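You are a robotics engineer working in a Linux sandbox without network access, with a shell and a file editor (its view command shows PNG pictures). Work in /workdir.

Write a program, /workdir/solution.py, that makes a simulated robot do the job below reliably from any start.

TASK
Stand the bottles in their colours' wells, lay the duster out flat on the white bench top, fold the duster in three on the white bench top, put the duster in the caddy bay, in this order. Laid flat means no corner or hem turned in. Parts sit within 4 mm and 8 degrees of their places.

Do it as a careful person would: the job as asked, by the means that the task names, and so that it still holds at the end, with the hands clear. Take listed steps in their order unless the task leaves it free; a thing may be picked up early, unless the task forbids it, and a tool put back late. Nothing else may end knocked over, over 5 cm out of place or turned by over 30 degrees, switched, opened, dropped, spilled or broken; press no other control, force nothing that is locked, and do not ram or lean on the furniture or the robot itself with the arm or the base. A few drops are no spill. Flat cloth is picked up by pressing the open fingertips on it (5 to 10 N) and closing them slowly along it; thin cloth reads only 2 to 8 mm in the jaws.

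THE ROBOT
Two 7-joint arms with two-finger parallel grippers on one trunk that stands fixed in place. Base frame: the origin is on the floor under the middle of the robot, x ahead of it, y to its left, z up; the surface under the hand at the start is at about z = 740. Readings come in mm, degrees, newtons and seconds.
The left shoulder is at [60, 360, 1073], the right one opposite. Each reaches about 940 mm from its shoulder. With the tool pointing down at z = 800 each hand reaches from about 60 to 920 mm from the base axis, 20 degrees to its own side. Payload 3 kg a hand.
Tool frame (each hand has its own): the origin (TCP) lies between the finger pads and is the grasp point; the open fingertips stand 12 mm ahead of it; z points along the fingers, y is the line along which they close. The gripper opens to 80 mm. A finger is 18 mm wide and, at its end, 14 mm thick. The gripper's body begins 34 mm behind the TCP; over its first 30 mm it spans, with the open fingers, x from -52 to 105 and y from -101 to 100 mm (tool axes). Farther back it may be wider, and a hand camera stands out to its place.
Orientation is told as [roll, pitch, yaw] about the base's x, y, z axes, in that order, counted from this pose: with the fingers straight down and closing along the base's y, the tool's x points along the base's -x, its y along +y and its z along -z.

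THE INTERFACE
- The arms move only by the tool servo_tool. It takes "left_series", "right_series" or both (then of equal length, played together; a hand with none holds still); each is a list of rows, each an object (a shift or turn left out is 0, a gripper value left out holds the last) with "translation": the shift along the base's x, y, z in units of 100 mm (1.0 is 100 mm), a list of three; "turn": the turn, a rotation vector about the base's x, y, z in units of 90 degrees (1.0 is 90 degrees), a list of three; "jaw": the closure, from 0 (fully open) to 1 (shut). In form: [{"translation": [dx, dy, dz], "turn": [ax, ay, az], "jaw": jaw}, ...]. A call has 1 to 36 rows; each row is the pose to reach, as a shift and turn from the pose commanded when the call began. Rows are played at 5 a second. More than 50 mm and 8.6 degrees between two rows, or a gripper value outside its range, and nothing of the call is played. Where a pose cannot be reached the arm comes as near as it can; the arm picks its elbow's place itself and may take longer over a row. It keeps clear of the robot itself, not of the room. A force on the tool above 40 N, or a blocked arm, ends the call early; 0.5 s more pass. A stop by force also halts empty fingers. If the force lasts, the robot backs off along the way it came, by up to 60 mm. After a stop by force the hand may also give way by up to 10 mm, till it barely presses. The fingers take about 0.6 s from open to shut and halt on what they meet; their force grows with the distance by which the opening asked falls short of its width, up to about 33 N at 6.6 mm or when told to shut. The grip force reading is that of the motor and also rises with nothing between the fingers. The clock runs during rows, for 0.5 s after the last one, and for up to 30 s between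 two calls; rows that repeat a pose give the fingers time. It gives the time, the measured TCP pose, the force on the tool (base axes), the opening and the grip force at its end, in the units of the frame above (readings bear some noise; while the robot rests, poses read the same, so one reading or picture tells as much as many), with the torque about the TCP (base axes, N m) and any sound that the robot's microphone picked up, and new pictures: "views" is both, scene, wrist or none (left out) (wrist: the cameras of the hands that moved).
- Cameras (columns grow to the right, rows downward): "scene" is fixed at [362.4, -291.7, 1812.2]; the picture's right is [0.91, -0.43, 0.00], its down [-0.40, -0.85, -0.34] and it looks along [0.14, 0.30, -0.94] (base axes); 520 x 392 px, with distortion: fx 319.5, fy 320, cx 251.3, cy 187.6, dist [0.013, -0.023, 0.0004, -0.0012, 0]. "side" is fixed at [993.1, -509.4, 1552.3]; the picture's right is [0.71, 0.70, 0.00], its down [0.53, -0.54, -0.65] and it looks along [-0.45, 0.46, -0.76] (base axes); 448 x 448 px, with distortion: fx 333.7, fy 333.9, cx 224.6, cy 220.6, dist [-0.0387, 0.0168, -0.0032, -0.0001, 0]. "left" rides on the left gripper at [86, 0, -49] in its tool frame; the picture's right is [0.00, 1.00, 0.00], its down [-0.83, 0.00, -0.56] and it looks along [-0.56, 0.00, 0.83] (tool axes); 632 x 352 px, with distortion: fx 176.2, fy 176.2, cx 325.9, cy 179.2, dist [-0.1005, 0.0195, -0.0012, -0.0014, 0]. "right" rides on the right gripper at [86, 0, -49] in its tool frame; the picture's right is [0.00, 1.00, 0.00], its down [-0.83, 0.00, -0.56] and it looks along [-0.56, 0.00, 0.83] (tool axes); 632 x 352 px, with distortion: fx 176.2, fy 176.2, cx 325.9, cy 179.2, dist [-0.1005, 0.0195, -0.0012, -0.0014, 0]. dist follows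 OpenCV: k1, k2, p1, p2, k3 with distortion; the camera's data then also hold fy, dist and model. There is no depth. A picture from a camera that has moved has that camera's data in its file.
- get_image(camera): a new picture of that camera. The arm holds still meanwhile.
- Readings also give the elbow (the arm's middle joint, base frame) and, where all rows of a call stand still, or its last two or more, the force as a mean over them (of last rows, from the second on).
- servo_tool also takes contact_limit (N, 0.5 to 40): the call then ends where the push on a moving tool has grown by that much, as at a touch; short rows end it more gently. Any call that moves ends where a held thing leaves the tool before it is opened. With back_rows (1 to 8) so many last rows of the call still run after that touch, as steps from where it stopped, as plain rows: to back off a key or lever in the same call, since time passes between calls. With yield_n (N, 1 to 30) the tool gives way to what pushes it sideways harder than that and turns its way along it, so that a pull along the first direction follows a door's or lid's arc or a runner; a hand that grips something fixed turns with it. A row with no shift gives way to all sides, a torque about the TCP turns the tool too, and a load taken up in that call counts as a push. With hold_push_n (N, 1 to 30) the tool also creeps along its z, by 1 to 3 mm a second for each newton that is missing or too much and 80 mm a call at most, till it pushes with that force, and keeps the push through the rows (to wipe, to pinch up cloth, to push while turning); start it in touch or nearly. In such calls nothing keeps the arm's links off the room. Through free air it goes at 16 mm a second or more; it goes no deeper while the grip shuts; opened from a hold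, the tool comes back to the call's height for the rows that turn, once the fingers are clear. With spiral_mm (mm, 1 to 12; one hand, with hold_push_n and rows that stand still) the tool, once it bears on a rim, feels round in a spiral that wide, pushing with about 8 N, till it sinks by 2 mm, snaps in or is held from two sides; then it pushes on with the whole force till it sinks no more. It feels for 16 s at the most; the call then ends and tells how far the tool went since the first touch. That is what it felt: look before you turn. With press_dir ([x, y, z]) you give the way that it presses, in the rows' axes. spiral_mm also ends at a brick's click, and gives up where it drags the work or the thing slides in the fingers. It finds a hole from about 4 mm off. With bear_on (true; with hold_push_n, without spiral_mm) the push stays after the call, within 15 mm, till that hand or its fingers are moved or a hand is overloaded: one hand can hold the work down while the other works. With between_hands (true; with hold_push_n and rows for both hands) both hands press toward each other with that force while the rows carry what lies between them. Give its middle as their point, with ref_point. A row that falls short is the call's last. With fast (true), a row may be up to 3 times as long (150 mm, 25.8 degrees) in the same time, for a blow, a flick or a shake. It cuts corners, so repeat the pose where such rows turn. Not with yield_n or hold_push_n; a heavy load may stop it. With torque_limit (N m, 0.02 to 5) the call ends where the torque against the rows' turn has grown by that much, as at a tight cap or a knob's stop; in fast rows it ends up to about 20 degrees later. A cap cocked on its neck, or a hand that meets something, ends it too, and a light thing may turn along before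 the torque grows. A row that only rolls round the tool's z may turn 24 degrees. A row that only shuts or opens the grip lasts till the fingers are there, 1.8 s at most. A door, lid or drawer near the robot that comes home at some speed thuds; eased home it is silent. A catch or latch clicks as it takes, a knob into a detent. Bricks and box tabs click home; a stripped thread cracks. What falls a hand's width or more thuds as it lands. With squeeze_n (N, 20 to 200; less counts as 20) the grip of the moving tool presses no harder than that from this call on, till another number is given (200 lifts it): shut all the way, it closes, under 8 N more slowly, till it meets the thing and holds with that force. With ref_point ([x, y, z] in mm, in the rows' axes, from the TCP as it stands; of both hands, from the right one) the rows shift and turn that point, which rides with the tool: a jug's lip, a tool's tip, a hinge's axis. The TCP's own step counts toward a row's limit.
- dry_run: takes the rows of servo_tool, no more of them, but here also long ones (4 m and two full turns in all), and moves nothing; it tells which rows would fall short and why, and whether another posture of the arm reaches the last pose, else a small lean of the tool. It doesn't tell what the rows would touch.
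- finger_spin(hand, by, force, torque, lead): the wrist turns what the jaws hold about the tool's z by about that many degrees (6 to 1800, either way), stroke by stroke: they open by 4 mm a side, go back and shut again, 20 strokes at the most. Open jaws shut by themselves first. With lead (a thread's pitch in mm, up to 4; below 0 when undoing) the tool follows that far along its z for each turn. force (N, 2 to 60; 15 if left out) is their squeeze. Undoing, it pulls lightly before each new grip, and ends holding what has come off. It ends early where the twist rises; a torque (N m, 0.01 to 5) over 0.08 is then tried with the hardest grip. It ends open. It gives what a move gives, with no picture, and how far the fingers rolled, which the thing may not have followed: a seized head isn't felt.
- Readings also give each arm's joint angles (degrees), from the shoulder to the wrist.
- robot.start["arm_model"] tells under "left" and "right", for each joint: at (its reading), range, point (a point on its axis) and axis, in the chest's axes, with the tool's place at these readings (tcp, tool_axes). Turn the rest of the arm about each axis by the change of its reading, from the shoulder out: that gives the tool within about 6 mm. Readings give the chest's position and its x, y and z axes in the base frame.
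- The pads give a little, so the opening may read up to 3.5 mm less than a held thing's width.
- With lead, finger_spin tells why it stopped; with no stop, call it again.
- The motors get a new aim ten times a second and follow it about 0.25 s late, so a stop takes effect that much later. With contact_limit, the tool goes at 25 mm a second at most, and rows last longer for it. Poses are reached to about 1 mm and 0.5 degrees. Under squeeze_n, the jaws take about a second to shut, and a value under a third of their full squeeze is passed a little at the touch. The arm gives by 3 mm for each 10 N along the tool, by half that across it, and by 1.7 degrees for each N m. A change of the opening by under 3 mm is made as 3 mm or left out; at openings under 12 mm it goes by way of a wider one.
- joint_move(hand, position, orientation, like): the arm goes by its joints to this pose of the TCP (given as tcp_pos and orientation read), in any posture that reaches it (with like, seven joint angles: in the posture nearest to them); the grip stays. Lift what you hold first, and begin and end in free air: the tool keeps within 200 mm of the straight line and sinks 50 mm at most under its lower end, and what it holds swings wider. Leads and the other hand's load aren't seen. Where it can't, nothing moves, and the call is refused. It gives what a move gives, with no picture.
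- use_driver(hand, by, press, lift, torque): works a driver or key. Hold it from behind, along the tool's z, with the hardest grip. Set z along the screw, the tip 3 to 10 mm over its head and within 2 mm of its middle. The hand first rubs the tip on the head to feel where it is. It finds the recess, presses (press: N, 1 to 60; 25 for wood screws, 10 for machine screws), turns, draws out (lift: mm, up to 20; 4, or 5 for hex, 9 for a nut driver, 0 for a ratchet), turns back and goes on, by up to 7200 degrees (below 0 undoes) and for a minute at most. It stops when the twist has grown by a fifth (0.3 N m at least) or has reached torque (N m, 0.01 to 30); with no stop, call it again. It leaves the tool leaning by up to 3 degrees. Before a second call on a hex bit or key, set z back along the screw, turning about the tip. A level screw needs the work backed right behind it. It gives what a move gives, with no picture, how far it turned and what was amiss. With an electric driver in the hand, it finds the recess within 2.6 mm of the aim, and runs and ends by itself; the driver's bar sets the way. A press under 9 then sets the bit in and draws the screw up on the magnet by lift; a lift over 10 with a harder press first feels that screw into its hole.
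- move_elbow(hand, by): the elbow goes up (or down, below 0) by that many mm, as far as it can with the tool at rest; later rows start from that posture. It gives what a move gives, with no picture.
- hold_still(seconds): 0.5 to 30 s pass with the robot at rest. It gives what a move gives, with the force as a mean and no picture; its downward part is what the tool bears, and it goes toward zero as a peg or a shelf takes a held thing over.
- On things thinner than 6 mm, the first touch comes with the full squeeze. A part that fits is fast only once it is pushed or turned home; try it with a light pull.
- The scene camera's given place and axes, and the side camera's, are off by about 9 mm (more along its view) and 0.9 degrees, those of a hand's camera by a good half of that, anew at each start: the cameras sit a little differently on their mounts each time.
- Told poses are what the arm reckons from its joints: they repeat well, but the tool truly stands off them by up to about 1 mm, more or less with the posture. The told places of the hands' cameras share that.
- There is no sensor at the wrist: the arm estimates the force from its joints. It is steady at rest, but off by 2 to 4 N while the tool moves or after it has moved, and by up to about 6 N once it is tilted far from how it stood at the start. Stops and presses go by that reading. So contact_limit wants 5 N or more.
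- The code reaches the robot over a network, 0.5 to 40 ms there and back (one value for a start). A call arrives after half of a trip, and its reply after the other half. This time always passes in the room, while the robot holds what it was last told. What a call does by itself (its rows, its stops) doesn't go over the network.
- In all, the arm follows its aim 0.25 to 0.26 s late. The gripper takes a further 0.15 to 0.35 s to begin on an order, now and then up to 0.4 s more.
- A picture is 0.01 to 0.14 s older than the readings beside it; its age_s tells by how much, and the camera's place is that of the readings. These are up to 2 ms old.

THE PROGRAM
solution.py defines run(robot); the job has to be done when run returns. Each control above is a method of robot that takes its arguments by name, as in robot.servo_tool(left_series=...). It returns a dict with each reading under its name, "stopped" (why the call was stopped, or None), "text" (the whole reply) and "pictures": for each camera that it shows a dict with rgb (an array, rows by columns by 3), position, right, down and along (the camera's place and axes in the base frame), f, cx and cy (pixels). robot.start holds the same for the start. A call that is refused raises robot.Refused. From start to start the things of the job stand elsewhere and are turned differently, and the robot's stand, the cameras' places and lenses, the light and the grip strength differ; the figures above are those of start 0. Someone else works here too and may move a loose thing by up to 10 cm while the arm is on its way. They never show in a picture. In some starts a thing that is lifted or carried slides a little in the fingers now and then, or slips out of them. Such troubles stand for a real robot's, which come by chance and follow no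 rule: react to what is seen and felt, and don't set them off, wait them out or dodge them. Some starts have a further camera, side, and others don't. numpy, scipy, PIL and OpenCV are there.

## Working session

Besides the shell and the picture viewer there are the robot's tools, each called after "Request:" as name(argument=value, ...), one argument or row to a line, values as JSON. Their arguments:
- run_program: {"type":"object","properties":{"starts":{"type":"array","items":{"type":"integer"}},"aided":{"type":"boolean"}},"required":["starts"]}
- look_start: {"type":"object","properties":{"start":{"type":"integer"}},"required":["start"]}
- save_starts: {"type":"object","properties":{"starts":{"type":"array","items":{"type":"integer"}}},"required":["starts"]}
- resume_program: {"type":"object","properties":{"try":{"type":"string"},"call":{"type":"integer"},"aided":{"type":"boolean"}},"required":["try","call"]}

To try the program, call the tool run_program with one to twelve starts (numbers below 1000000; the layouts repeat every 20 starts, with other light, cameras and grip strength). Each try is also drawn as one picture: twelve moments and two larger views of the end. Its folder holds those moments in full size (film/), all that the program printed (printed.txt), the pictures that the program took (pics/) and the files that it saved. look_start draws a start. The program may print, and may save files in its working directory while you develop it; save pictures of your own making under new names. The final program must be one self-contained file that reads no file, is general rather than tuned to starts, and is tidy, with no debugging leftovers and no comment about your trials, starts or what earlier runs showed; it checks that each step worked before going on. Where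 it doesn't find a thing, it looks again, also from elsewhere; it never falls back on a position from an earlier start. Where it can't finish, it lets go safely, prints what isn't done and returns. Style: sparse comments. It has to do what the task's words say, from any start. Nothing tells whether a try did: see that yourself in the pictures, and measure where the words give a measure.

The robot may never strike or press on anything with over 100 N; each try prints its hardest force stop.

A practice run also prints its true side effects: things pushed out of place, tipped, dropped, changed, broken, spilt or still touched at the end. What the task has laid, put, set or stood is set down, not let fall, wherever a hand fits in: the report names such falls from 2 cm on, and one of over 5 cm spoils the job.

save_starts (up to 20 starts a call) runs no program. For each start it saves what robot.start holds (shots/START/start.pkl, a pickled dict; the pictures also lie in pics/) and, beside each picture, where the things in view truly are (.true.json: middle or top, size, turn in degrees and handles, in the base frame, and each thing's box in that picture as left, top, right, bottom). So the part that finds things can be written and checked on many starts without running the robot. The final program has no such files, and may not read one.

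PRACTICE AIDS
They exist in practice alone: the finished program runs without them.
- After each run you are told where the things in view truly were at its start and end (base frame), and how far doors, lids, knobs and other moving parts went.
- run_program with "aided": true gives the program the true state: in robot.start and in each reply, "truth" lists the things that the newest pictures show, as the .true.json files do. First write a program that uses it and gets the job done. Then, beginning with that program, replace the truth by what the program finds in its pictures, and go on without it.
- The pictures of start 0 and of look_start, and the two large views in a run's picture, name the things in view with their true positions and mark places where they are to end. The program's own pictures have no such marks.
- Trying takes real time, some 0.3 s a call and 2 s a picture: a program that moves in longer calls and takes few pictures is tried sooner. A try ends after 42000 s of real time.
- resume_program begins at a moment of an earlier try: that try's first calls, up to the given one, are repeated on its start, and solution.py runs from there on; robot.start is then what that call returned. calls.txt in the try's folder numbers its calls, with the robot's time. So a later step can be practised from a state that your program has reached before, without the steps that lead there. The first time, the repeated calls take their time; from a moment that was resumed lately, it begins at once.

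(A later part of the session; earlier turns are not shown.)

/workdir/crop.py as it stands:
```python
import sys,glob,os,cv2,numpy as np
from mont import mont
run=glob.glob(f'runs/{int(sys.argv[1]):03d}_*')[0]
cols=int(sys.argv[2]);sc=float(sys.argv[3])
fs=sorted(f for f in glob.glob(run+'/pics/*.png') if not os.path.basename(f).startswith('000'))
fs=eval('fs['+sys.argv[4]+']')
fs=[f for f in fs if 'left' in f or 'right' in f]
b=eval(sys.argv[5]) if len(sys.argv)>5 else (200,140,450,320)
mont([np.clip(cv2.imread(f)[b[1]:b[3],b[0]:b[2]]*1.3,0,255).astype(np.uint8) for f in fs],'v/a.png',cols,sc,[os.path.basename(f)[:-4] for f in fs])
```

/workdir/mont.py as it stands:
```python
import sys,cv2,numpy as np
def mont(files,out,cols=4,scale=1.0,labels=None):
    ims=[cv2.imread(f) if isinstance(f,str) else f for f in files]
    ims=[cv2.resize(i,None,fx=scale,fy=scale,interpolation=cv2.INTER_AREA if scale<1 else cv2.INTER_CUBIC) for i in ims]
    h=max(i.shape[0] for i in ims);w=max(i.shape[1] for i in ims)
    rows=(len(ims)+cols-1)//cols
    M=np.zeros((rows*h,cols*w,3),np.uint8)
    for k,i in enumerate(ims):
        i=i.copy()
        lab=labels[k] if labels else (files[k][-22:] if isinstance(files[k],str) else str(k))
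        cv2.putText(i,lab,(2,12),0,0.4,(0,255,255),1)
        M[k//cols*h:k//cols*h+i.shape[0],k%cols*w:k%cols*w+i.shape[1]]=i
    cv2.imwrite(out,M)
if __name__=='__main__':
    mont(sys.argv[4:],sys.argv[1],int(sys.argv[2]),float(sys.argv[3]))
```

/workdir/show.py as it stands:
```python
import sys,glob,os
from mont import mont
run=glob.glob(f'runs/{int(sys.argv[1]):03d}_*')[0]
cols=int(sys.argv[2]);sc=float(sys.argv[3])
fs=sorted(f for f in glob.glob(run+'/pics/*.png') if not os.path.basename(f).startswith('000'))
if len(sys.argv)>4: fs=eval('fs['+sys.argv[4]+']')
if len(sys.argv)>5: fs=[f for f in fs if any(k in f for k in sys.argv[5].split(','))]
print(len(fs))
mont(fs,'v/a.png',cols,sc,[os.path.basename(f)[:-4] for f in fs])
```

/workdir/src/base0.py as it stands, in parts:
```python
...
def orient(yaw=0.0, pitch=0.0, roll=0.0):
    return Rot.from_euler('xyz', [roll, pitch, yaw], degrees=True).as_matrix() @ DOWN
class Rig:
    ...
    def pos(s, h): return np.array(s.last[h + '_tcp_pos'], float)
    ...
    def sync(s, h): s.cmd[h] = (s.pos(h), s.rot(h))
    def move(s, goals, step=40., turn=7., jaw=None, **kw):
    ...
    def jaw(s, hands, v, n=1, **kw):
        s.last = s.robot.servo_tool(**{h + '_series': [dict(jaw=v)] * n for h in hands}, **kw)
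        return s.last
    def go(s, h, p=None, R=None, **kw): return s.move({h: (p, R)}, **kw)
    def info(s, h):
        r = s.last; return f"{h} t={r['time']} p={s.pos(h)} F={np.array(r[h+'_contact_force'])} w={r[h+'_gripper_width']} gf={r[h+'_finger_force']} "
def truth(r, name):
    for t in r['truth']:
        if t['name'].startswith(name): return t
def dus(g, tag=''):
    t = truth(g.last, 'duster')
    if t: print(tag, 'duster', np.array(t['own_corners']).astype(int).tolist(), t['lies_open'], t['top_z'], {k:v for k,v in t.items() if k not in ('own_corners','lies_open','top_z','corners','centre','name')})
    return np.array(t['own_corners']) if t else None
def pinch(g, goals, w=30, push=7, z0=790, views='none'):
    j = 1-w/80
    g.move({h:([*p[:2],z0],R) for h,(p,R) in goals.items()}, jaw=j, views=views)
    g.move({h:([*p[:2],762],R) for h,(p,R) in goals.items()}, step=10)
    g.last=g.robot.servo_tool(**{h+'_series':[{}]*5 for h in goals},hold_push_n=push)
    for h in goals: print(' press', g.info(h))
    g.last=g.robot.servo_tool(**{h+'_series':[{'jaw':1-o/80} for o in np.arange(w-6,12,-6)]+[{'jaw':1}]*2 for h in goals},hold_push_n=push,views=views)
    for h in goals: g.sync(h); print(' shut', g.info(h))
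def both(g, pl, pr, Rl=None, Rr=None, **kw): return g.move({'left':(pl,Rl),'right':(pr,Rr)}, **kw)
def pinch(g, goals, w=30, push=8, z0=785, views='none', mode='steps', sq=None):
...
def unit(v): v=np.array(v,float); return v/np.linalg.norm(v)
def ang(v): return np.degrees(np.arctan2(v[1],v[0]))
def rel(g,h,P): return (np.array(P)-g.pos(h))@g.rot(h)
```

Request:
resume_program(
  try="009_start0",
  call=99,
  aided=true,
)

```text
start 0: the program ran to its end; ended at 268 s after 45 calls; force stops 0; side effects: none; picture: runs/010_start0/film.png
truly, at the start (base frame, mm): glass cleaner bottle middle [425.0, 234.0, 818.0], turned 104.0 degrees; bath cleaner bottle middle [735.0, 175.0, 818.0], turned -12.0 degrees; wood polish bottle middle [765.0, 369.0, 818.0], turned 138.0 degrees; air freshener bottle middle [607.0, 210.0, 818.0], turned 55.0 degrees; duster middle [498.0, 61.0, 756.0], its own corners [[530.0, 73.0, 742.0], [598.0, -12.0, 742.0], [473.0, -46.0, 751.0], [394.0, 107.0, 746.0]], 44% lying open; white bench top top [745.0, -100.0, 740.0], turned -90.0 degrees; caddy bay top [575.0, -363.0, 744.0], turned -90.0 degrees; caddy middle [575.0, -400.0, 767.0], turned -90.0 degrees; caddy leaflet middle [902.0, 17.0, 873.0], turned -85.0 degrees
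truly, at the end (base frame, mm): glass cleaner bottle middle [689.0, -474.0, 822.0], turned 101.0 degrees; bath cleaner bottle middle [612.0, -475.0, 822.0], turned -9.0 degrees; wood polish bottle middle [629.0, -198.0, 764.0], turned 164.0 degrees; air freshener bottle middle [460.0, -475.0, 822.0], turned 56.0 degrees; duster middle [573.0, 114.0, 745.0], its own corners [[654.0, 270.0, 747.0], [715.0, 39.0, 743.0], [497.0, -38.0, 744.0], [480.0, 145.0, 749.0]], 81% lying open; white bench top top [745.0, -100.0, 740.0], turned -90.0 degrees; caddy bay top [575.0, -363.0, 744.0], turned -90.0 degrees; caddy leaflet middle [902.0, 17.0, 873.0], turned -85.0 degrees
 duster [[624, 284, 750], [676, 49, 742], [434, -5, 744], [441, 174, 746]] 0.84 765.0 {}
--- 40 5
 press 0 right t=191.9 p=[649.1  58.9 755.7] F=[-0.2 -0.1  8.4] w=40.0 gf=0.4 
 shut right t=199.4 p=[649.6  59.1 755.7] F=[0.5 1.4 8.2] w=7.2 gf=5.5 
 lift right t=200.9 p=[648.2  57.3 790.6] F=[ 0.1  1.9 -0.6] w=4.0 gf=33.2 
 duster [[633, 280, 750], [655, 43, 764], [449, -14, 744], [449, 169, 747]] 0.8 790.0 {}
[15.4 -3.6 26.6]
 duster [[632, 280, 750], [677, 43, 742], [450, -14, 744], [449, 169, 747]] 0.83 765.0 {}
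--- 40 -4
 press 0 right t=210.4 p=[657.8  53.9 755. ] F=[0.7 0.5 7.6] w=39.7 gf=0.2 
 shut right t=218.1 p=[657.1  53.9 755.1] F=[-0.4  0.5 10.7] w=12.3 gf=32.3 
 lift right t=219.6 p=[657.2  53.3 790.6] F=[ 0.5  0.8 -1.2] w=12.2 gf=33.1 
 duster [[639, 275, 750], [665, 40, 778], [453, -17, 744], [454, 166, 747]] 0.8 790.0 {}
[14.6 -5.2 12.5]
 duster [[638, 276, 750], [682, 39, 742], [453, -17, 744], [454, 166, 747]] 0.83 765.0 {}
--- 28 4
 press 0 right t=227.7 p=[662.5  50.1 755.7] F=[0.8 0.6 7.4] w=28.3 gf=0.4 
 shut right t=229.9 p=[661.9  50.4 756.1] F=[-0.9  1.1  8.5] w=3.9 gf=33.1 
 lift right t=231.4 p=[661.2  49.7 791.3] F=[ 1.1  1.6 -0.2] w=3.9 gf=33.4 
 duster [[643, 274, 750], [672, 37, 766], [462, -22, 744], [460, 162, 747]] 0.8 788.0 {}
[14.5 -8.3 25.3]
 duster [[642, 275, 750], [693, 39, 742], [462, -22, 744], [460, 162, 747]] 0.83 765.0 {}
--- 28 -4
 press 0 right t=239.7 p=[680.2  51.5 755.3] F=[ 1.  -0.1  8.3] w=28.1 gf=0.7 
 shut right t=242.2 p=[679.6  51.9 755.4] F=[ 0.2 -0.7  8.5] w=4.0 gf=32.9 
 lift right t=243.7 p=[680.   50.7 790.6] F=[ 1.6  2.7 -1.3] w=4.0 gf=32.7 
 duster [[647, 273, 750], [684, 36, 777], [468, -25, 744], [465, 159, 747]] 0.82 788.0 {}
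[15.1 -0.9 13.7]
 duster [[647, 273, 750], [698, 37, 743], [468, -25, 744], [465, 159, 747]] 0.84 765.0 {}
--- 52 8
 press 0 right t=251.7 p=[662.8  43.8 755.8] F=[ 0.  -0.4  8.5] w=52.0 gf=0.0 
 shut right t=261.0 p=[663.1  43.8 755.8] F=[1.7 0.2 9.8] w=7.4 gf=8.5 
 lift right t=262.5 p=[661.5  42.8 791. ] F=[ 1.6  2.4 -1.4] w=7.2 gf=7.7 
 duster [[655, 267, 748], [672, 37, 756], [497, -38, 744], [480, 145, 749]] 0.76 794.0 {}
[ 8.  -9.1 35. ]
 duster [[654, 270, 747], [715, 39, 743], [497, -38, 744], [480, 145, 749]] 0.81 765.0 {}
188.4518575668335
```

```bash
cd /workdir; python3 crop.py 10 4 1.6 -10: ; head -20 runs/010*/printed.txt
```

```text
 duster [[624, 284, 750], [676, 49, 742], [434, -5, 744], [441, 174, 746]] 0.84 765.0 {}
--- 40 5
 press 0 right t=191.9 p=[649.1  58.9 755.7] F=[-0.2 -0.1  8.4] w=40.0 gf=0.4 
 shut right t=199.4 p=[649.6  59.1 755.7] F=[0.5 1.4 8.2] w=7.2 gf=5.5 
 lift right t=200.9 p=[648.2  57.3 790.6] F=[ 0.1  1.9 -0.6] w=4.0 gf=33.2 
 duster [[633, 280, 750], [655, 43, 764], [449, -14, 744], [449, 169, 747]] 0.8 790.0 {}
[15.4 -3.6 26.6]
 duster [[632, 280, 750], [677, 43, 742], [450, -14, 744], [449, 169, 747]] 0.83 765.0 {}
--- 40 -4
 press 0 right t=210.4 p=[657.8  53.9 755. ] F=[0.7 0.5 7.6] w=39.7 gf=0.2 
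 shut right t=218.1 p=[657.1  53.9 755.1] F=[-0.4  0.5 10.7] w=12.3 gf=32.3 
 lift right t=219.6 p=[657.2  53.3 790.6] F=[ 0.5  0.8 -1.2] w=12.2 gf=33.1 
 duster [[639, 275, 750], [665, 40, 778], [453, -17, 744], [454, 166, 747]] 0.8 790.0 {}
[14.6 -5.2 12.5]
 duster [[638, 276, 750], [682, 39, 742], [453, -17, 744], [454, 166, 747]] 0.83 765.0 {}
--- 28 4
 press 0 right t=227.7 p=[662.5  50.1 755.7] F=[0.8 0.6 7.4] w=28.3 gf=0.4 
 shut right t=229.9 p=[661.9  50.4 756.1] F=[-0.9  1.1  8.5] w=3.9 gf=33.1 
 lift right t=231.4 p=[661.2  49.7 791.3] F=[ 1.1  1.6 -0.2] w=3.9 gf=33.4 
 duster [[643, 274, 750], [672, 37, 766], [462, -22, 744], [460, 162, 747]] 0.8 788.0 {}
```

View /workdir/v/a.png

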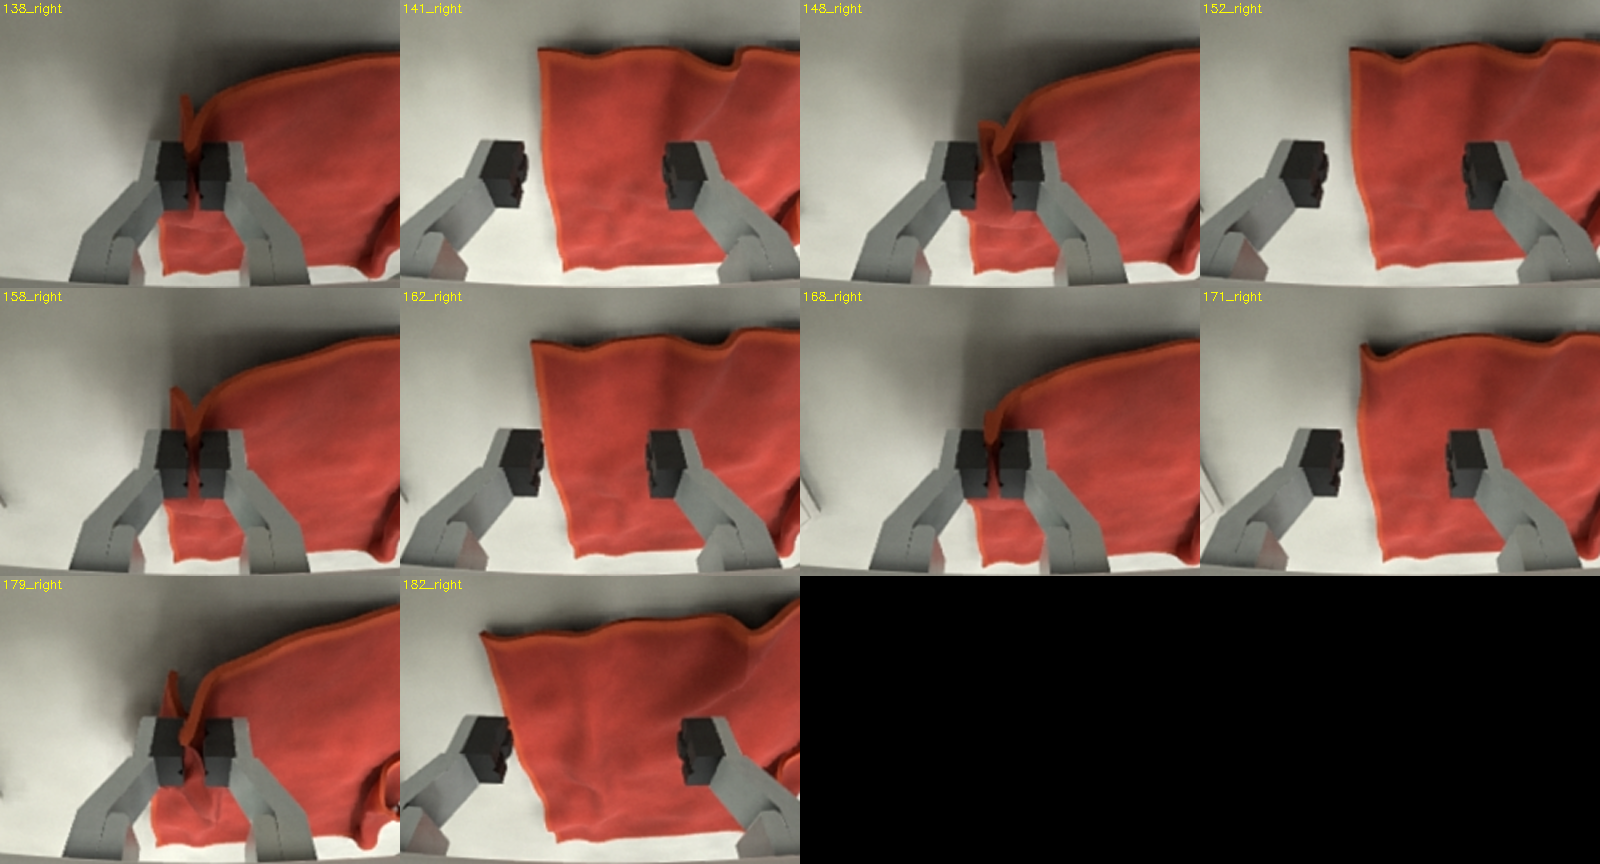

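```bash
cd /workdir; cat >> src/base0.py <<'E'
def path(g, rows, **kw):
    args={}
    for h,lst in rows.items():
        p0,R0=g.cmd[h]
        args[h+'_series']=[dict(translation=((np.array(p)-p0)/100).tolist(),turn=(Rot.from_matrix((R0 if R is None else R)@R0.T).as_rotvec(degrees=True)/90).tolist()) for p,R in lst]
    g.last=g.robot.servo_tool(**args,**kw)
    for h,lst in rows.items(): g.cmd[h]=(np.array(lst[-1][0],float), g.cmd[h][1] if lst[-1][1] is None else lst[-1][1])
    if g.last['stopped']:
        print('stopped',g.last['stopped'])
        for h in rows: g.sync(h)
def edge2(g,cl,cr,w=28,o=0,along=15,sign=1):
    e=unit(cl[:2]-cr[:2]); n=np.array([-e[1],e[0]])*sign
    pl=cl[:2]-e*along+n*(o+w/2); pr=cr[:2]+e*along+n*(o+w/2)
    both(g,[*pl,850],[*pr,850],orient(ang(e)-180),orient(ang(e)))
    ok=pinch(g,{'left':(pl,orient(ang(e)-180)),'right':(pr,orient(ang(e)))},w=w,lift=12)
    return pl,pr,e,n
def top(g,c):
    both(g,[c[0],c[1]+300,950],[c[0],c[1]-150,950])
    g.go('right',[c[0],c[1]+40,940],orient(90,25),jaw=0,views='wrist'); C=dus(g)
    g.go('right',[c[0],c[1]-130,940],orient(90,0))
    return C
def fold(g,pl,pr,n,D,H,zend):
    T=np.linspace(0,np.pi,19)[1:]
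    pts=[(D/2*(1-np.cos(t)),765+(zend-765)*t/np.pi+H*np.sin(t)) for t in T]
    path(g,{h:[([*(p+n*s),z],None) for s,z in pts] for h,p in (('left',pl),('right',pr))}); dus(g,'folded'); g.robot.get_image(camera='right')
    g.jaw(['left','right'],0.3,2); dus(g)
    both(g,g.cmd['left'][0]+[0,0,50],g.cmd['right'][0]+[0,0,50],step=15); g.robot.get_image(camera='right'); return dus(g,'up')
E
cat src/base0.py > solution.py; cat >> solution.py <<'E'
def run(robot):
    g = Rig(robot); t0=time.time()
    C = dus(g)
    g.go('right',[600,-50,950],orient(90))
    pl,pr,e,n=edge2(g,C[0],C[1]); dus(g)
    yc=100; d=np.linalg.norm(pl-pr)
    P=lambda x,z,d=d:([x,yc+d/2,z],[x,yc-d/2,z])
    both(g,*P(450,1020),orient(-90),orient(90),step=20); dus(g); print(g.info('left'),g.info('right'))
    both(g,*P(420,1020),step=15); dus(g)
    both(g,*P(630,790),step=15); dus(g)
    both(g,*P(690,760),step=15); dus(g); print(g.info('left'),g.info('right'))
    g.jaw(['left','right'],0.4,2); dus(g)
    both(g,*P(690,820),step=15)
    C=top(g,(570,100))
    pl,pr,e,n=edge2(g,C[0],C[1],along=30)
    C=fold(g,pl,pr,n,125,55,768)
    pl,pr,e,n=edge2(g,C[3],C[2],sign=-1,along=30)
    C=fold(g,pl,pr,n,130,60,778)
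    C=top(g,(570,100)); print(truth(g.last,'duster'))
    print(time.time()-t0)
E
```

```text
(no output)
```

Request:
resume_program(
  try="009_start0",
  call=99,
  aided=true,
)

```text
start 0: the program ran to its end; ended at 273 s after 41 calls; force stops 0; side effects: none; picture: runs/011_start0/film.png
truly, at the start (base frame, mm): glass cleaner bottle middle [425.0, 234.0, 818.0], turned 104.0 degrees; bath cleaner bottle middle [735.0, 175.0, 818.0], turned -12.0 degrees; wood polish bottle middle [765.0, 369.0, 818.0], turned 138.0 degrees; air freshener bottle middle [607.0, 210.0, 818.0], turned 55.0 degrees; duster middle [498.0, 61.0, 756.0], its own corners [[530.0, 73.0, 742.0], [598.0, -12.0, 742.0], [473.0, -46.0, 751.0], [394.0, 107.0, 746.0]], 44% lying open; white bench top top [745.0, -100.0, 740.0], turned -90.0 degrees; caddy bay top [575.0, -363.0, 744.0], turned -90.0 degrees; caddy middle [575.0, -400.0, 767.0], turned -90.0 degrees; caddy leaflet middle [902.0, 17.0, 873.0], turned -85.0 degrees
truly, at the end (base frame, mm): glass cleaner bottle middle [689.0, -474.0, 822.0], turned 101.0 degrees; bath cleaner bottle middle [612.0, -475.0, 822.0], turned -9.0 degrees; wood polish bottle middle [629.0, -198.0, 764.0], turned 164.0 degrees; air freshener bottle middle [460.0, -475.0, 822.0], turned 56.0 degrees; duster middle [573.0, 99.0, 751.0], its own corners [[572.0, 215.0, 753.0], [572.0, -18.0, 756.0], [608.0, -18.0, 769.0], [552.0, 166.0, 762.0]], 28% lying open; white bench top top [745.0, -100.0, 740.0], turned -90.0 degrees; caddy bay top [575.0, -363.0, 744.0], turned -90.0 degrees; caddy leaflet middle [902.0, 17.0, 873.0], turned -85.0 degrees; caddy middle [575.0, -400.0, 767.0], turned -90.0 degrees
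.   0.5 -0.6] w=3.9 gf=5.6 
 duster [[421, 220, 1004], [430, -2, 986], [382, -16, 770], [401, 206, 773]] 0.19 1014.0 {}
 duster [[631, 220, 774], [642, -2, 757], [448, -18, 742], [445, 207, 742]] 0.77 785.0 {}
 duster [[691, 220, 744], [708, -3, 742], [460, -24, 742], [455, 204, 742]] 0.95 755.0 {}
left t=215.2 p=[688.9 205.5 756.7] F=[-0.2 -0.8  1.1] w=5.0 gf=4.5  right t=215.2 p=[689.2  -5.6 756.5] F=[-0.5  2.1  3.6] w=3.9 gf=6.2 
 duster [[705, 222, 744], [700, -11, 742], [460, -24, 742], [455, 204, 742]] 0.95 755.0 {}
 duster [[706, 222, 744], [708, -15, 742], [460, -24, 742], [455, 204, 742]] 0.97 753.0 {}
 press 0 left t=231.6 p=[692.3 191.7 754.1] F=[-1.4  0.8  7. ] w=27.8 gf=0.0 
 press 0 right t=231.6 p=[693.3  14.6 754.6] F=[0.5 0.  8.2] w=28.2 gf=0.6 
 shut left t=238.3 p=[692.3 191.5 754.2] F=[-1.2  1.6  7.8] w=3.0 gf=32.9 
 shut right t=238.3 p=[692.9  15.1 754.6] F=[-0.6  0.1  7.9] w=6.2 gf=6.6 
 lift left t=239.2 p=[691.  191.5 761.4] F=[ 0.7  0.1 -0.5] w=3.0 gf=33.2 
 lift right t=239.2 p=[693.1  13.8 761.5] F=[ 2.1  0.3 -2.1] w=6.0 gf=6.3 
folded duster [[568, 214, 761], [575, -10, 767], [461, -18, 742], [466, 210, 742]] 0.59 772.0 {}
 duster [[577, 219, 756], [597, -15, 755], [460, -17, 742], [465, 208, 742]] 0.6 767.0 {}
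up duster [[577, 219, 756], [596, -16, 756], [460, -17, 742], [465, 208, 742]] 0.6 767.0 {}
 press 0 left t=252.2 p=[477.6 178.  754.6] F=[-1.4  0.3  7.5] w=28.1 gf=0.8 
 press 0 right t=252.2 p=[474.8  12.4 755.5] F=[ 0.5 -1.   8.4] w=27.6 gf=0.0 
 shut left t=259.1 p=[477.5 178.2 754.8] F=[-1.4  0.9  9.1] w=7.7 gf=11.0 
 shut right t=259.1 p=[474.4  12.4 755.6] F=[ 1.1 -0.1  6.6] w=6.6 gf=6.0 
 lift left t=260.6 p=[477.1 178.4 763.3] F=[ 0.2 -0.8 -0.1] w=2.0 gf=32.8 
 lift right t=260.6 p=[474.5  11.3 764. ] F=[ 1.7 -0.1 -1.3] w=3.4 gf=32.8 
folded duster [[573, 218, 752], [591, -16, 751], [595, -17, 767], [569, 167, 768]] 0.24 776.0 {}
 duster [[573, 214, 753], [572, -16, 754], [577, -19, 770], [551, 167, 762]] 0.27 777.0 {}
up duster [[572, 215, 753], [572, -18, 756], [608, -18, 769], [552, 166, 762]] 0.28 777.0 {}
 duster [[572, 215, 753], [572, -18, 756], [608, -18, 769], [552, 166, 762]] 0.28 777.0 {}
{'name': 'duster', 'centre': [573.0, 99.0, 751.0], 'corners': [[608.0, -24.0, 752.0], [607.0, 224.0, 743.0], [542.0, 224.0, 747.0], [540.0, -19.0, 754.0]], 'top_z': 777.0, 'own_corners': [[572.0, 215.0, 753.0], [572.0, -18.0, 756.0], [608.0, -18.0, 769.0], [552.0, 166.0, 762.0]], 'lies_open': 0.28}
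208.8067388534546
```

```bash
cd /workdir; python3 show.py 11 3 1 -6:
```

```text
6
```

View /workdir/v/a.png

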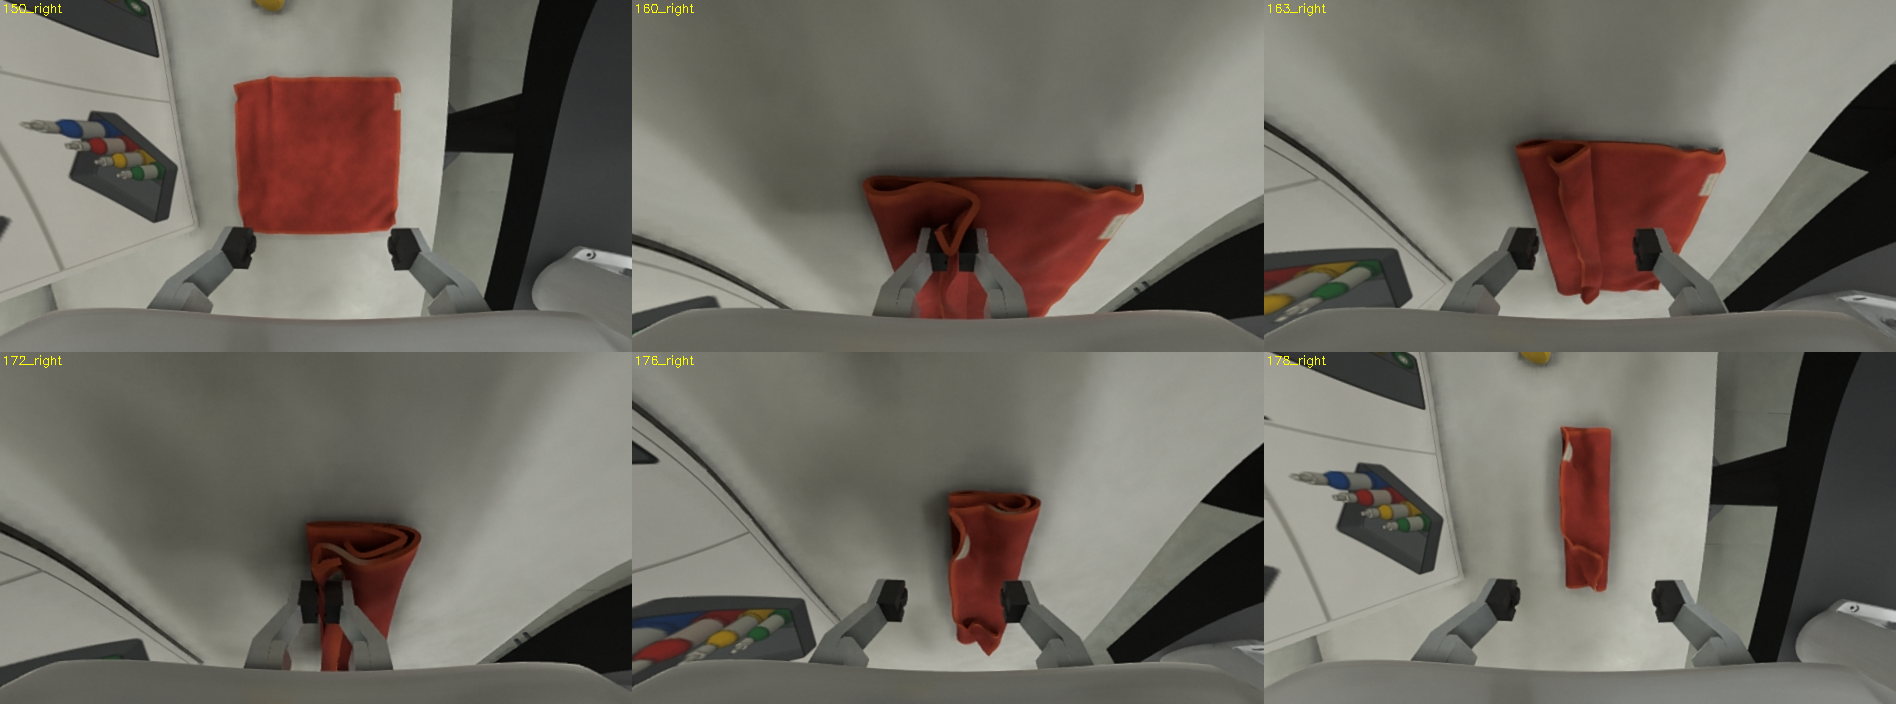

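```bash
cd /workdir; sed -n 108,120p runs/011_start0/calls.txt | tr '\n' ';'
cat >> src/base0.py <<'E'
def gw(g,hs): return ' '.join(f"{h[0]}:z={g.pos(h)[2]:.1f} Fz={g.last[h+'_contact_force'][2]} w={g.last[h+'_gripper_width']} gf={g.last[h+'_finger_force']}" for h in hs)+f" t={g.last['time']}"
def pinch(g, goals, w=30, push=8, z0=785, lift=25, rows=None, **kw):
    j = 1-w/80
    g.move({h:([*p[:2],z0],R) for h,(p,R) in goals.items()}, jaw=j)
    g.move({h:([*p[:2],758],R) for h,(p,R) in goals.items()}, step=10)
    for k in range(3):
        g.last=g.robot.servo_tool(**{h+'_series':[{}]*4 for h in goals},hold_push_n=push)
        if all(g.last[h+'_contact_force'][2]>push-2 for h in goals): break
    print(' press',k, gw(g,goals))
    g.last=g.robot.servo_tool(**{h+'_series':rows or [{'jaw':1}] for h in goals},**kw)
    for h in goals: g.sync(h); g.cmd[h][0][2]-=0.3*push
    print(' shut', gw(g,goals))
    g.move({h:(g.pos(h)+[0,0,lift],None) for h in goals},step=8)
    print(' lift', gw(g,goals))
    return all(g.last[h+'_gripper_width']>0.8 for h in goals)
def poly(pts,step):
    out=[]
    for a,b in zip(pts[:-1],pts[1:]):
        a=np.array(a,float);b=np.array(b,float);n=max(1,int(np.ceil(np.linalg.norm(b-a)/step)))
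        out+=[a+(b-a)*i/n for i in range(1,n+1)]
    return out
def fold(g,pl,pr,n,pts,sweep,wo=28):
    H=(('left',pl),('right',pr))
    path(g,{h:[([*(p+n*s),z],None) for s,z in poly([(0,766)]+pts,10)] for h,p in H}); dus(g,'folded'); g.robot.get_image(camera='right')
    g.jaw(['left','right'],1-wo/80,1); dus(g); g.robot.get_image(camera='right')
    path(g,{h:[([*(p+n*s),z],None) for s,z in poly(pts[-1:]+sweep,8)] for h,p in H}); g.robot.get_image(camera='right'); return dus(g,'up')
E
cat src/base0.py > solution.py; cat >> solution.py <<'E'
def run(robot):
    g = Rig(robot); t0=time.time()
    g.last=dict(g.last,truth=robot.get_image(camera='right')['truth'])
    C = dus(g)
    pl,pr,e,n=edge2(g,C[0],C[1],along=25,o=-3)
    C=fold(g,pl,pr,n,[(30,795),(70,800),(125,768),(142,764)],[(180,764),(195,810)])
    pl,pr,e,n=edge2(g,C[3],C[2],sign=-1,along=25,o=-3)
    C=fold(g,pl,pr,n,[(30,795),(70,805),(125,774),(142,770)],[(180,770),(195,810)])
    C=top(g,(570,100)); print(truth(g.last,'duster'))
    print(time.time()-t0)
E
```

```text
108 209.0 s servo_tool;109 213.7 s servo_tool;110 215.2 s servo_tool;111 217.2 s servo_tool;112 218.5 s servo_tool;113 221.2 s servo_tool;114 223.1 s servo_tool;115 224.7 s servo_tool;116 226.8 s servo_tool;117 229.0 s servo_tool;118 230.1 s servo_tool;119 231.6 s servo_tool;120 238.3 s servo_tool;
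```

Request:
resume_program(
  try="011_start0",
  call=115,
  aided=true,
)

```text
start 0: the program ran to its end; ended at 269 s after 29 calls; force stops 0; side effects: none; picture: runs/012_start0/film.png
truly, at the start (base frame, mm): glass cleaner bottle middle [425.0, 234.0, 818.0], turned 104.0 degrees; bath cleaner bottle middle [735.0, 175.0, 818.0], turned -12.0 degrees; wood polish bottle middle [765.0, 369.0, 818.0], turned 138.0 degrees; air freshener bottle middle [607.0, 210.0, 818.0], turned 55.0 degrees; duster middle [498.0, 61.0, 756.0], its own corners [[530.0, 73.0, 742.0], [598.0, -12.0, 742.0], [473.0, -46.0, 751.0], [394.0, 107.0, 746.0]], 44% lying open; white bench top top [745.0, -100.0, 740.0], turned -90.0 degrees; caddy bay top [575.0, -363.0, 744.0], turned -90.0 degrees; caddy middle [575.0, -400.0, 767.0], turned -90.0 degrees; caddy leaflet middle [902.0, 17.0, 873.0], turned -85.0 degrees
truly, at the end (base frame, mm): glass cleaner bottle middle [689.0, -474.0, 822.0], turned 101.0 degrees; bath cleaner bottle middle [612.0, -475.0, 822.0], turned -9.0 degrees; wood polish bottle middle [629.0, -198.0, 764.0], turned 164.0 degrees; air freshener bottle middle [460.0, -475.0, 822.0], turned 56.0 degrees; duster middle [550.0, 83.0, 749.0], its own corners [[527.0, 204.0, 768.0], [565.0, -10.0, 754.0], [598.0, -31.0, 765.0], [452.0, 144.0, 742.0]], 42% lying open; white bench top top [745.0, -100.0, 740.0], turned -90.0 degrees; caddy bay top [575.0, -363.0, 744.0], turned -90.0 degrees; caddy leaflet middle [902.0, 17.0, 873.0], turned -85.0 degrees; caddy middle [575.0, -400.0, 767.0], turned -90.0 degrees
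 duster [[706, 222, 744], [708, -15, 742], [460, -24, 742], [455, 204, 742]] 0.97 753.0 {}
 press 0 l:z=753.9 Fz=7.8 w=28.1 gf=0.6 r:z=755.2 Fz=7.1 w=28.1 gf=0.3 t=231.2
 shut l:z=754.1 Fz=8.3 w=3.9 gf=33.0 r:z=755.5 Fz=8.6 w=3.6 gf=33.3 t=232.9
 lift l:z=763.1 Fz=-0.8 w=3.9 gf=33.1 r:z=765.1 Fz=-0.3 w=3.6 gf=33.1 t=233.8
folded duster [[557, 220, 753], [562, -11, 751], [466, -30, 742], [454, 196, 742]] 0.58 764.0 {}
 duster [[543, 217, 761], [568, -12, 755], [462, -28, 742], [453, 197, 742]] 0.61 762.0 {}
up duster [[526, 217, 760], [514, -1, 774], [425, -15, 743], [447, 207, 742]] 0.62 774.0 {}
 press 1 l:z=754.6 Fz=6.1 w=28.1 gf=0.1 r:z=755.4 Fz=8.4 w=27.7 gf=0.4 t=247.8
 shut l:z=754.8 Fz=7.3 w=2.4 gf=4.5 r:z=755.6 Fz=7.8 w=3.9 gf=33.1 t=253.3
stopped stopped in row 2 (left hand): the held thing left the tool; the commanded pose is now the 
 lift l:z=765.6 Fz=-1.0 w=1.0 gf=0.0 r:z=767.1 Fz=0.2 w=3.2 gf=32.9 t=254.3
folded duster [[528, 207, 766], [568, -11, 747], [576, -28, 760], [452, 152, 742]] 0.41 771.0 {}
 duster [[526, 207, 764], [556, -10, 748], [570, -30, 758], [450, 154, 742]] 0.42 772.0 {}
up duster [[527, 204, 768], [565, -10, 754], [598, -31, 765], [452, 144, 742]] 0.42 773.0 {}
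 duster [[527, 204, 768], [565, -10, 754], [598, -31, 765], [452, 144, 742]] 0.42 773.0 {}
{'name': 'duster', 'centre': [550.0, 83.0, 749.0], 'corners': [[600.0, -34.0, 749.0], [596.0, 213.0, 748.0], [454.0, 155.0, 749.0], [528.0, -34.0, 750.0]], 'top_z': 773.0, 'own_corners': [[527.0, 204.0, 768.0], [565.0, -10.0, 754.0], [598.0, -31.0, 765.0], [452.0, 144.0, 742.0]], 'lies_open': 0.42}
109.14144468307495
```

```bash
cd /workdir; python3 crop.py 12 4 1.4 -7: "(150,60,480,320)"
```

```text
(no output)
```

View /workdir/v/a.png

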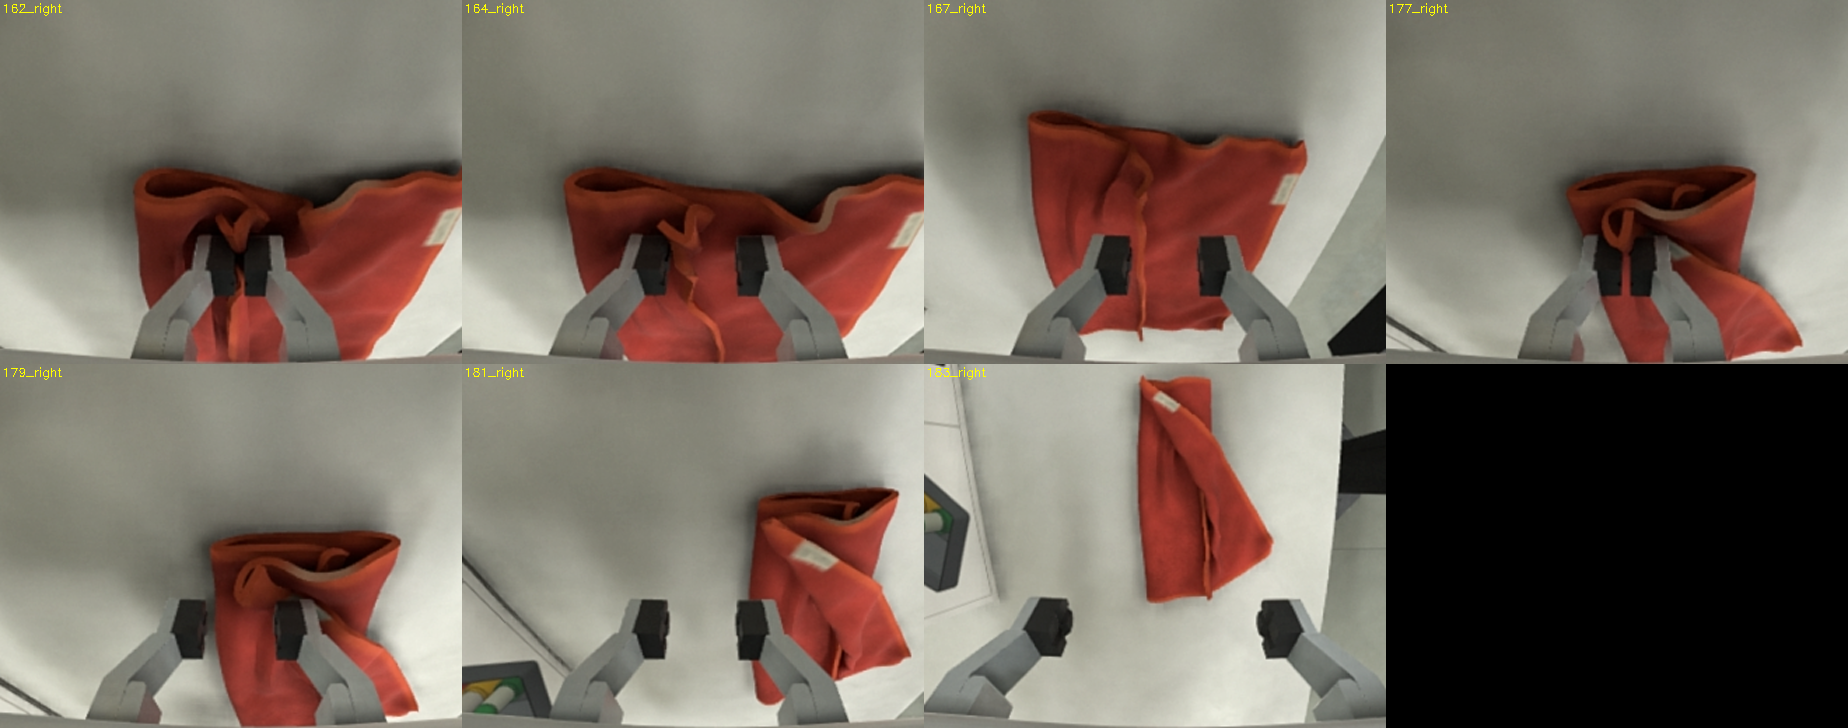

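```bash
cd /workdir; cat src/base0.py > solution.py; cat >> solution.py <<'E'
def run(robot):
    g = Rig(robot); t0=time.time(); h='right'; p=[520,-170]
    known=None
    V=[('one',dict(),[{'jaw':1}]),('tiny',dict(),[{'jaw':1,'translation':[0,0,-0.001*i]} for i in range(1,5)]),('fast',dict(fast=True),[{'jaw':1}]),('sq',dict(squeeze_n=40),[{'jaw':1}]),('sq200',dict(squeeze_n=200),[{'jaw':1}])]
    for name,kw,rows in V:
      for push in (4,6,9,12):
        g.go(h,[*p,758],orient(0),jaw=1-28/80)
        g.last=robot.servo_tool(right_series=[{}]*8,hold_push_n=push); a=gw(g,[h]); t=g.last['time']
        g.last=robot.servo_tool(right_series=rows,**kw)
        print(name,push,a,'->',gw(g,[h]),'dt %.1f'%(g.last['time']-t), [l for l in g.last['text'].split('\n') if not l.startswith(('left','right_','time','chest','right joints'))])
        g.sync(h); g.go(h,[*p,770])
E
```

```text
(no output)
```

Request:
run_program(
  starts=[0],
  aided=true,
)

```text
start 0: the program ran to its end; ended at 101 s after 80 calls; force stops 11, the hardest at 65 N; side effects: none; picture: runs/013_start0/film.png
truly, at the start (base frame, mm): glass cleaner bottle middle [425.0, 234.0, 818.0], turned 104.0 degrees; bath cleaner bottle middle [735.0, 175.0, 818.0], turned -12.0 degrees; wood polish bottle middle [765.0, 369.0, 818.0], turned 138.0 degrees; air freshener bottle middle [607.0, 210.0, 818.0], turned 55.0 degrees; duster middle [498.0, 61.0, 756.0], its own corners [[530.0, 73.0, 742.0], [598.0, -12.0, 742.0], [473.0, -46.0, 751.0], [394.0, 107.0, 746.0]], 44% lying open; white bench top top [745.0, -100.0, 740.0], turned -90.0 degrees; caddy bay top [575.0, -363.0, 744.0], turned -90.0 degrees; caddy middle [575.0, -400.0, 767.0], turned -90.0 degrees; caddy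 leaflet middle [902.0, 17.0, 873.0], turned -85.0 degrees
truly, at the end (base frame, mm): glass cleaner bottle middle [425.0, 234.0, 818.0], turned 104.0 degrees; bath cleaner bottle middle [735.0, 175.0, 818.0], turned -12.0 degrees; wood polish bottle middle [765.0, 369.0, 818.0], turned 138.0 degrees; air freshener bottle middle [607.0, 210.0, 818.0], turned 55.0 degrees; duster middle [498.0, 61.0, 756.0], its own corners [[530.0, 73.0, 742.0], [598.0, -12.0, 742.0], [473.0, -46.0, 751.0], [394.0, 107.0, 746.0]], 44% lying open; white bench top top [745.0, -100.0, 740.0], turned -90.0 degrees; caddy bay top [575.0, -363.0, 744.0], turned -90.0 degrees; caddy middle [575.0, -400.0, 767.0], turned -90.0 degrees; caddy leaflet middle [902.0, 17.0, 873.0], turned -85.0 degrees
after the stop); the commanded pose is now the measured one']
fast 4 r:z=752.6 Fz=2.4 w=28.1 gf=0.1 t=47.4 -> r:z=752.5 Fz=3.4 w=0.0 gf=24.7 t=48.5 dt 1.1 ['stops so far: 3, the hardest at 50 N']
fast 6 r:z=752.7 Fz=8.1 w=28.1 gf=0.2 t=52.5 -> r:z=752.7 Fz=1.1 w=0.0 gf=4.4 t=53.4 dt 0.9 ['stops so far: 4, the hardest at 50 N', 'stopped in row 1 (right hand): the force on the tool passed its limit at 43 N (the readings are from after the stop); the commanded pose is now the measured one']
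fast 9 r:z=752.6 Fz=10.9 w=27.7 gf=0.1 t=57.4 -> r:z=752.6 Fz=-2.5 w=9.7 gf=3.3 t=58.4 dt 1.0 ['stops so far: 5, the hardest at 65 N', 'stopped in row 1 (right hand): the force on the tool passed its limit at 65 N (the readings are from after the stop); the commanded pose is now the measured one']
fast 12 r:z=752.5 Fz=10.9 w=27.7 gf=0.2 t=62.4 -> r:z=752.5 Fz=-0.6 w=0.0 gf=25.7 t=63.4 dt 1.0 ['stops so far: 6, the hardest at 65 N', 'stopped in row 1 (right hand): the force on the tool passed its limit at 50 N (the readings are from after the stop); the commanded pose is now the measured one']
sq 4 r:z=752.4 Fz=4.3 w=27.8 gf=0.1 t=67.4 -> r:z=752.4 Fz=4.3 w=0.0 gf=25.6 t=68.5 dt 1.1 ['stops so far: 6, the hardest at 65 N']
sq 6 r:z=752.4 Fz=-2.6 w=27.9 gf=0.0 t=71.4 -> r:z=752.4 Fz=-2.9 w=0.0 gf=25.6 t=72.5 dt 1.1 ['stops so far: 7, the hardest at 65 N']
sq 9 r:z=752.6 Fz=10.8 w=28.1 gf=0.3 t=76.5 -> r:z=752.7 Fz=-0.4 w=14.2 gf=3.6 t=77.7 dt 1.2 ['stops so far: 8, the hardest at 65 N', 'stopped in row 1 (right hand): the force on the tool passed its limit at 46 N (the readings are from after the stop); the commanded pose is now the measured one']
sq 12 r:z=752.4 Fz=10.8 w=28.2 gf=0.3 t=81.7 -> r:z=752.4 Fz=5.3 w=5.6 gf=0.0 t=82.6 dt 0.9 ['stops so far: 9, the hardest at 65 N', 'stopped in row 1 (right hand): the force on the tool passed its limit at 40 N (the readings are from after the stop); the commanded pose is now the measured one']
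sq200 4 r:z=752.7 Fz=6.5 w=27.5 gf=0.0 t=86.6 -> r:z=752.7 Fz=6.7 w=0.0 gf=26.0 t=87.7 dt 1.1 ['stops so far: 9, the hardest at 65 N']
sq200 6 r:z=752.7 Fz=5.8 w=28.1 gf=0.0 t=91.7 -> r:z=752.6 Fz=6.4 w=0.0 gf=25.7 t=92.8 dt 1.1 ['stops so far: 9, the hardest at 65 N']
sq200 9 r:z=752.9 Fz=-0.2 w=28.1 gf=0.1 t=95.6 -> r:z=752.9 Fz=-0.2 w=0.0 gf=25.4 t=96.7 dt 1.1 ['stops so far: 10, the hardest at 65 N']
sq200 12 r:z=752.9 Fz=0.0 w=28.1 gf=0.0 t=99.6 -> r:z=752.8 Fz=0.2 w=0.0 gf=25.3 t=100.7 dt 1.1 ['stops so far: 11, the hardest at 65 N']
```

```bash
cd /workdir; head -8 runs/013*/printed.txt | cut -c1-170
```

```text
one 4 r:z=753.2 Fz=1.0 w=28.2 gf=0.0 t=4.0 -> r:z=753.2 Fz=1.0 w=0.0 gf=24.1 t=5.1 dt 1.1 []
one 6 r:z=752.7 Fz=5.8 w=28.1 gf=0.0 t=9.1 -> r:z=752.6 Fz=-1.2 w=5.0 gf=3.5 t=10.1 dt 1.0 ['stops so far: 1, the hardest at 40 N', 'stopped in row 1 (right hand): the fo
one 9 r:z=752.5 Fz=10.4 w=28.1 gf=0.0 t=14.3 -> r:z=752.6 Fz=11.3 w=0.0 gf=25.9 t=15.4 dt 1.1 ['stops so far: 1, the hardest at 40 N']
one 12 r:z=752.7 Fz=10.4 w=28.1 gf=0.1 t=19.4 -> r:z=752.6 Fz=9.8 w=0.0 gf=25.8 t=20.9 dt 1.5 ['stops so far: 1, the hardest at 40 N']
tiny 4 r:z=752.5 Fz=4.8 w=27.8 gf=0.0 t=26.4 -> r:z=752.4 Fz=3.9 w=0.0 gf=25.2 t=28.1 dt 1.7 ['stops so far: 1, the hardest at 40 N']
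tiny 6 r:z=752.7 Fz=6.3 w=27.7 gf=0.0 t=32.1 -> r:z=752.6 Fz=6.9 w=0.0 gf=25.7 t=33.8 dt 1.7 ['stops so far: 1, the hardest at 40 N']
tiny 9 r:z=752.7 Fz=-1.2 w=28.1 gf=0.1 t=36.7 -> r:z=752.7 Fz=-1.9 w=0.0 gf=25.6 t=38.4 dt 1.7 ['stops so far: 2, the hardest at 40 N']
tiny 12 r:z=752.5 Fz=10.4 w=28.1 gf=0.2 t=42.4 -> r:z=752.5 Fz=0.2 w=0.0 gf=25.4 t=43.4 dt 1.0 ['stops so far: 3, the hardest at 50 N', 'stopped in row 1 (right hand): th
```

```bash
cd /workdir; cat src/base0.py > solution.py; cat >> solution.py <<'E'
def run(robot):
    g = Rig(robot); t0=time.time(); h='right'
    g.go(h,[570,0,850]); C=dus(g)
    tiny=lambda w,n:[{'jaw':1-w/80*(1-i/n),'translation':[0,0,-0.001*i]} for i in range(1,n+1)]
    V=[('one',dict(),lambda w:[{'jaw':1}]),('tiny1',dict(),lambda w:tiny(w,1)+tiny(w,1)),('move',dict(),lambda w:[{'jaw':1,'translation':[0,0.012*i,0]} for i in (1,0,1,0)]),('fast',dict(fast=True),lambda w:[{'jaw':1}]),('sq',dict(squeeze_n=40),lambda w:[{'jaw':1}])]
    k=0
    for name,kw,rows in V:
      for w,o,push in ((36,4,8),(30,3,5),(24,3,8)):
        k+=1
        a,b,sg=(0,1,1) if k%2 else (3,2,-1)
        e=unit(C[a][:2]-C[b][:2]); n=np.array([-e[1],e[0]])*sg
        p=C[b][:2]+e*18+n*(o+w/2)
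        g.go(h,[*p,785],orient(ang(e)),jaw=1-w/80); g.go(h,[*p,758],step=10)
        g.last=robot.servo_tool(right_series=[{}]*5,hold_push_n=push); s1=gw(g,[h]); t=g.last['time']
        g.last=robot.servo_tool(right_series=rows(w),**kw); s2=gw(g,[h]); dt=g.last['time']-t; ex=[l for l in g.last['text'].split('\n') if not l.startswith(('left','right_','time','chest','right joints','stops'))]
        g.sync(h); g.go(h,[*p,790],step=10); c=truth(g.last,'duster')['own_corners'][b]
        print(name,w,o,s1[2:18],'dt %.1f'%dt,s2[17:-8],'|',gw(g,[h])[17:-8],rel(g,h,c),ex)
        g.go(h,[*p,761],step=10); g.jaw([h],1-(w+10)/80); g.go(h,[*p,790],step=10); g.sync(h); C=np.array(truth(g.last,'duster')['own_corners'])
    dus(g)
E
```

```text
(no output)
```

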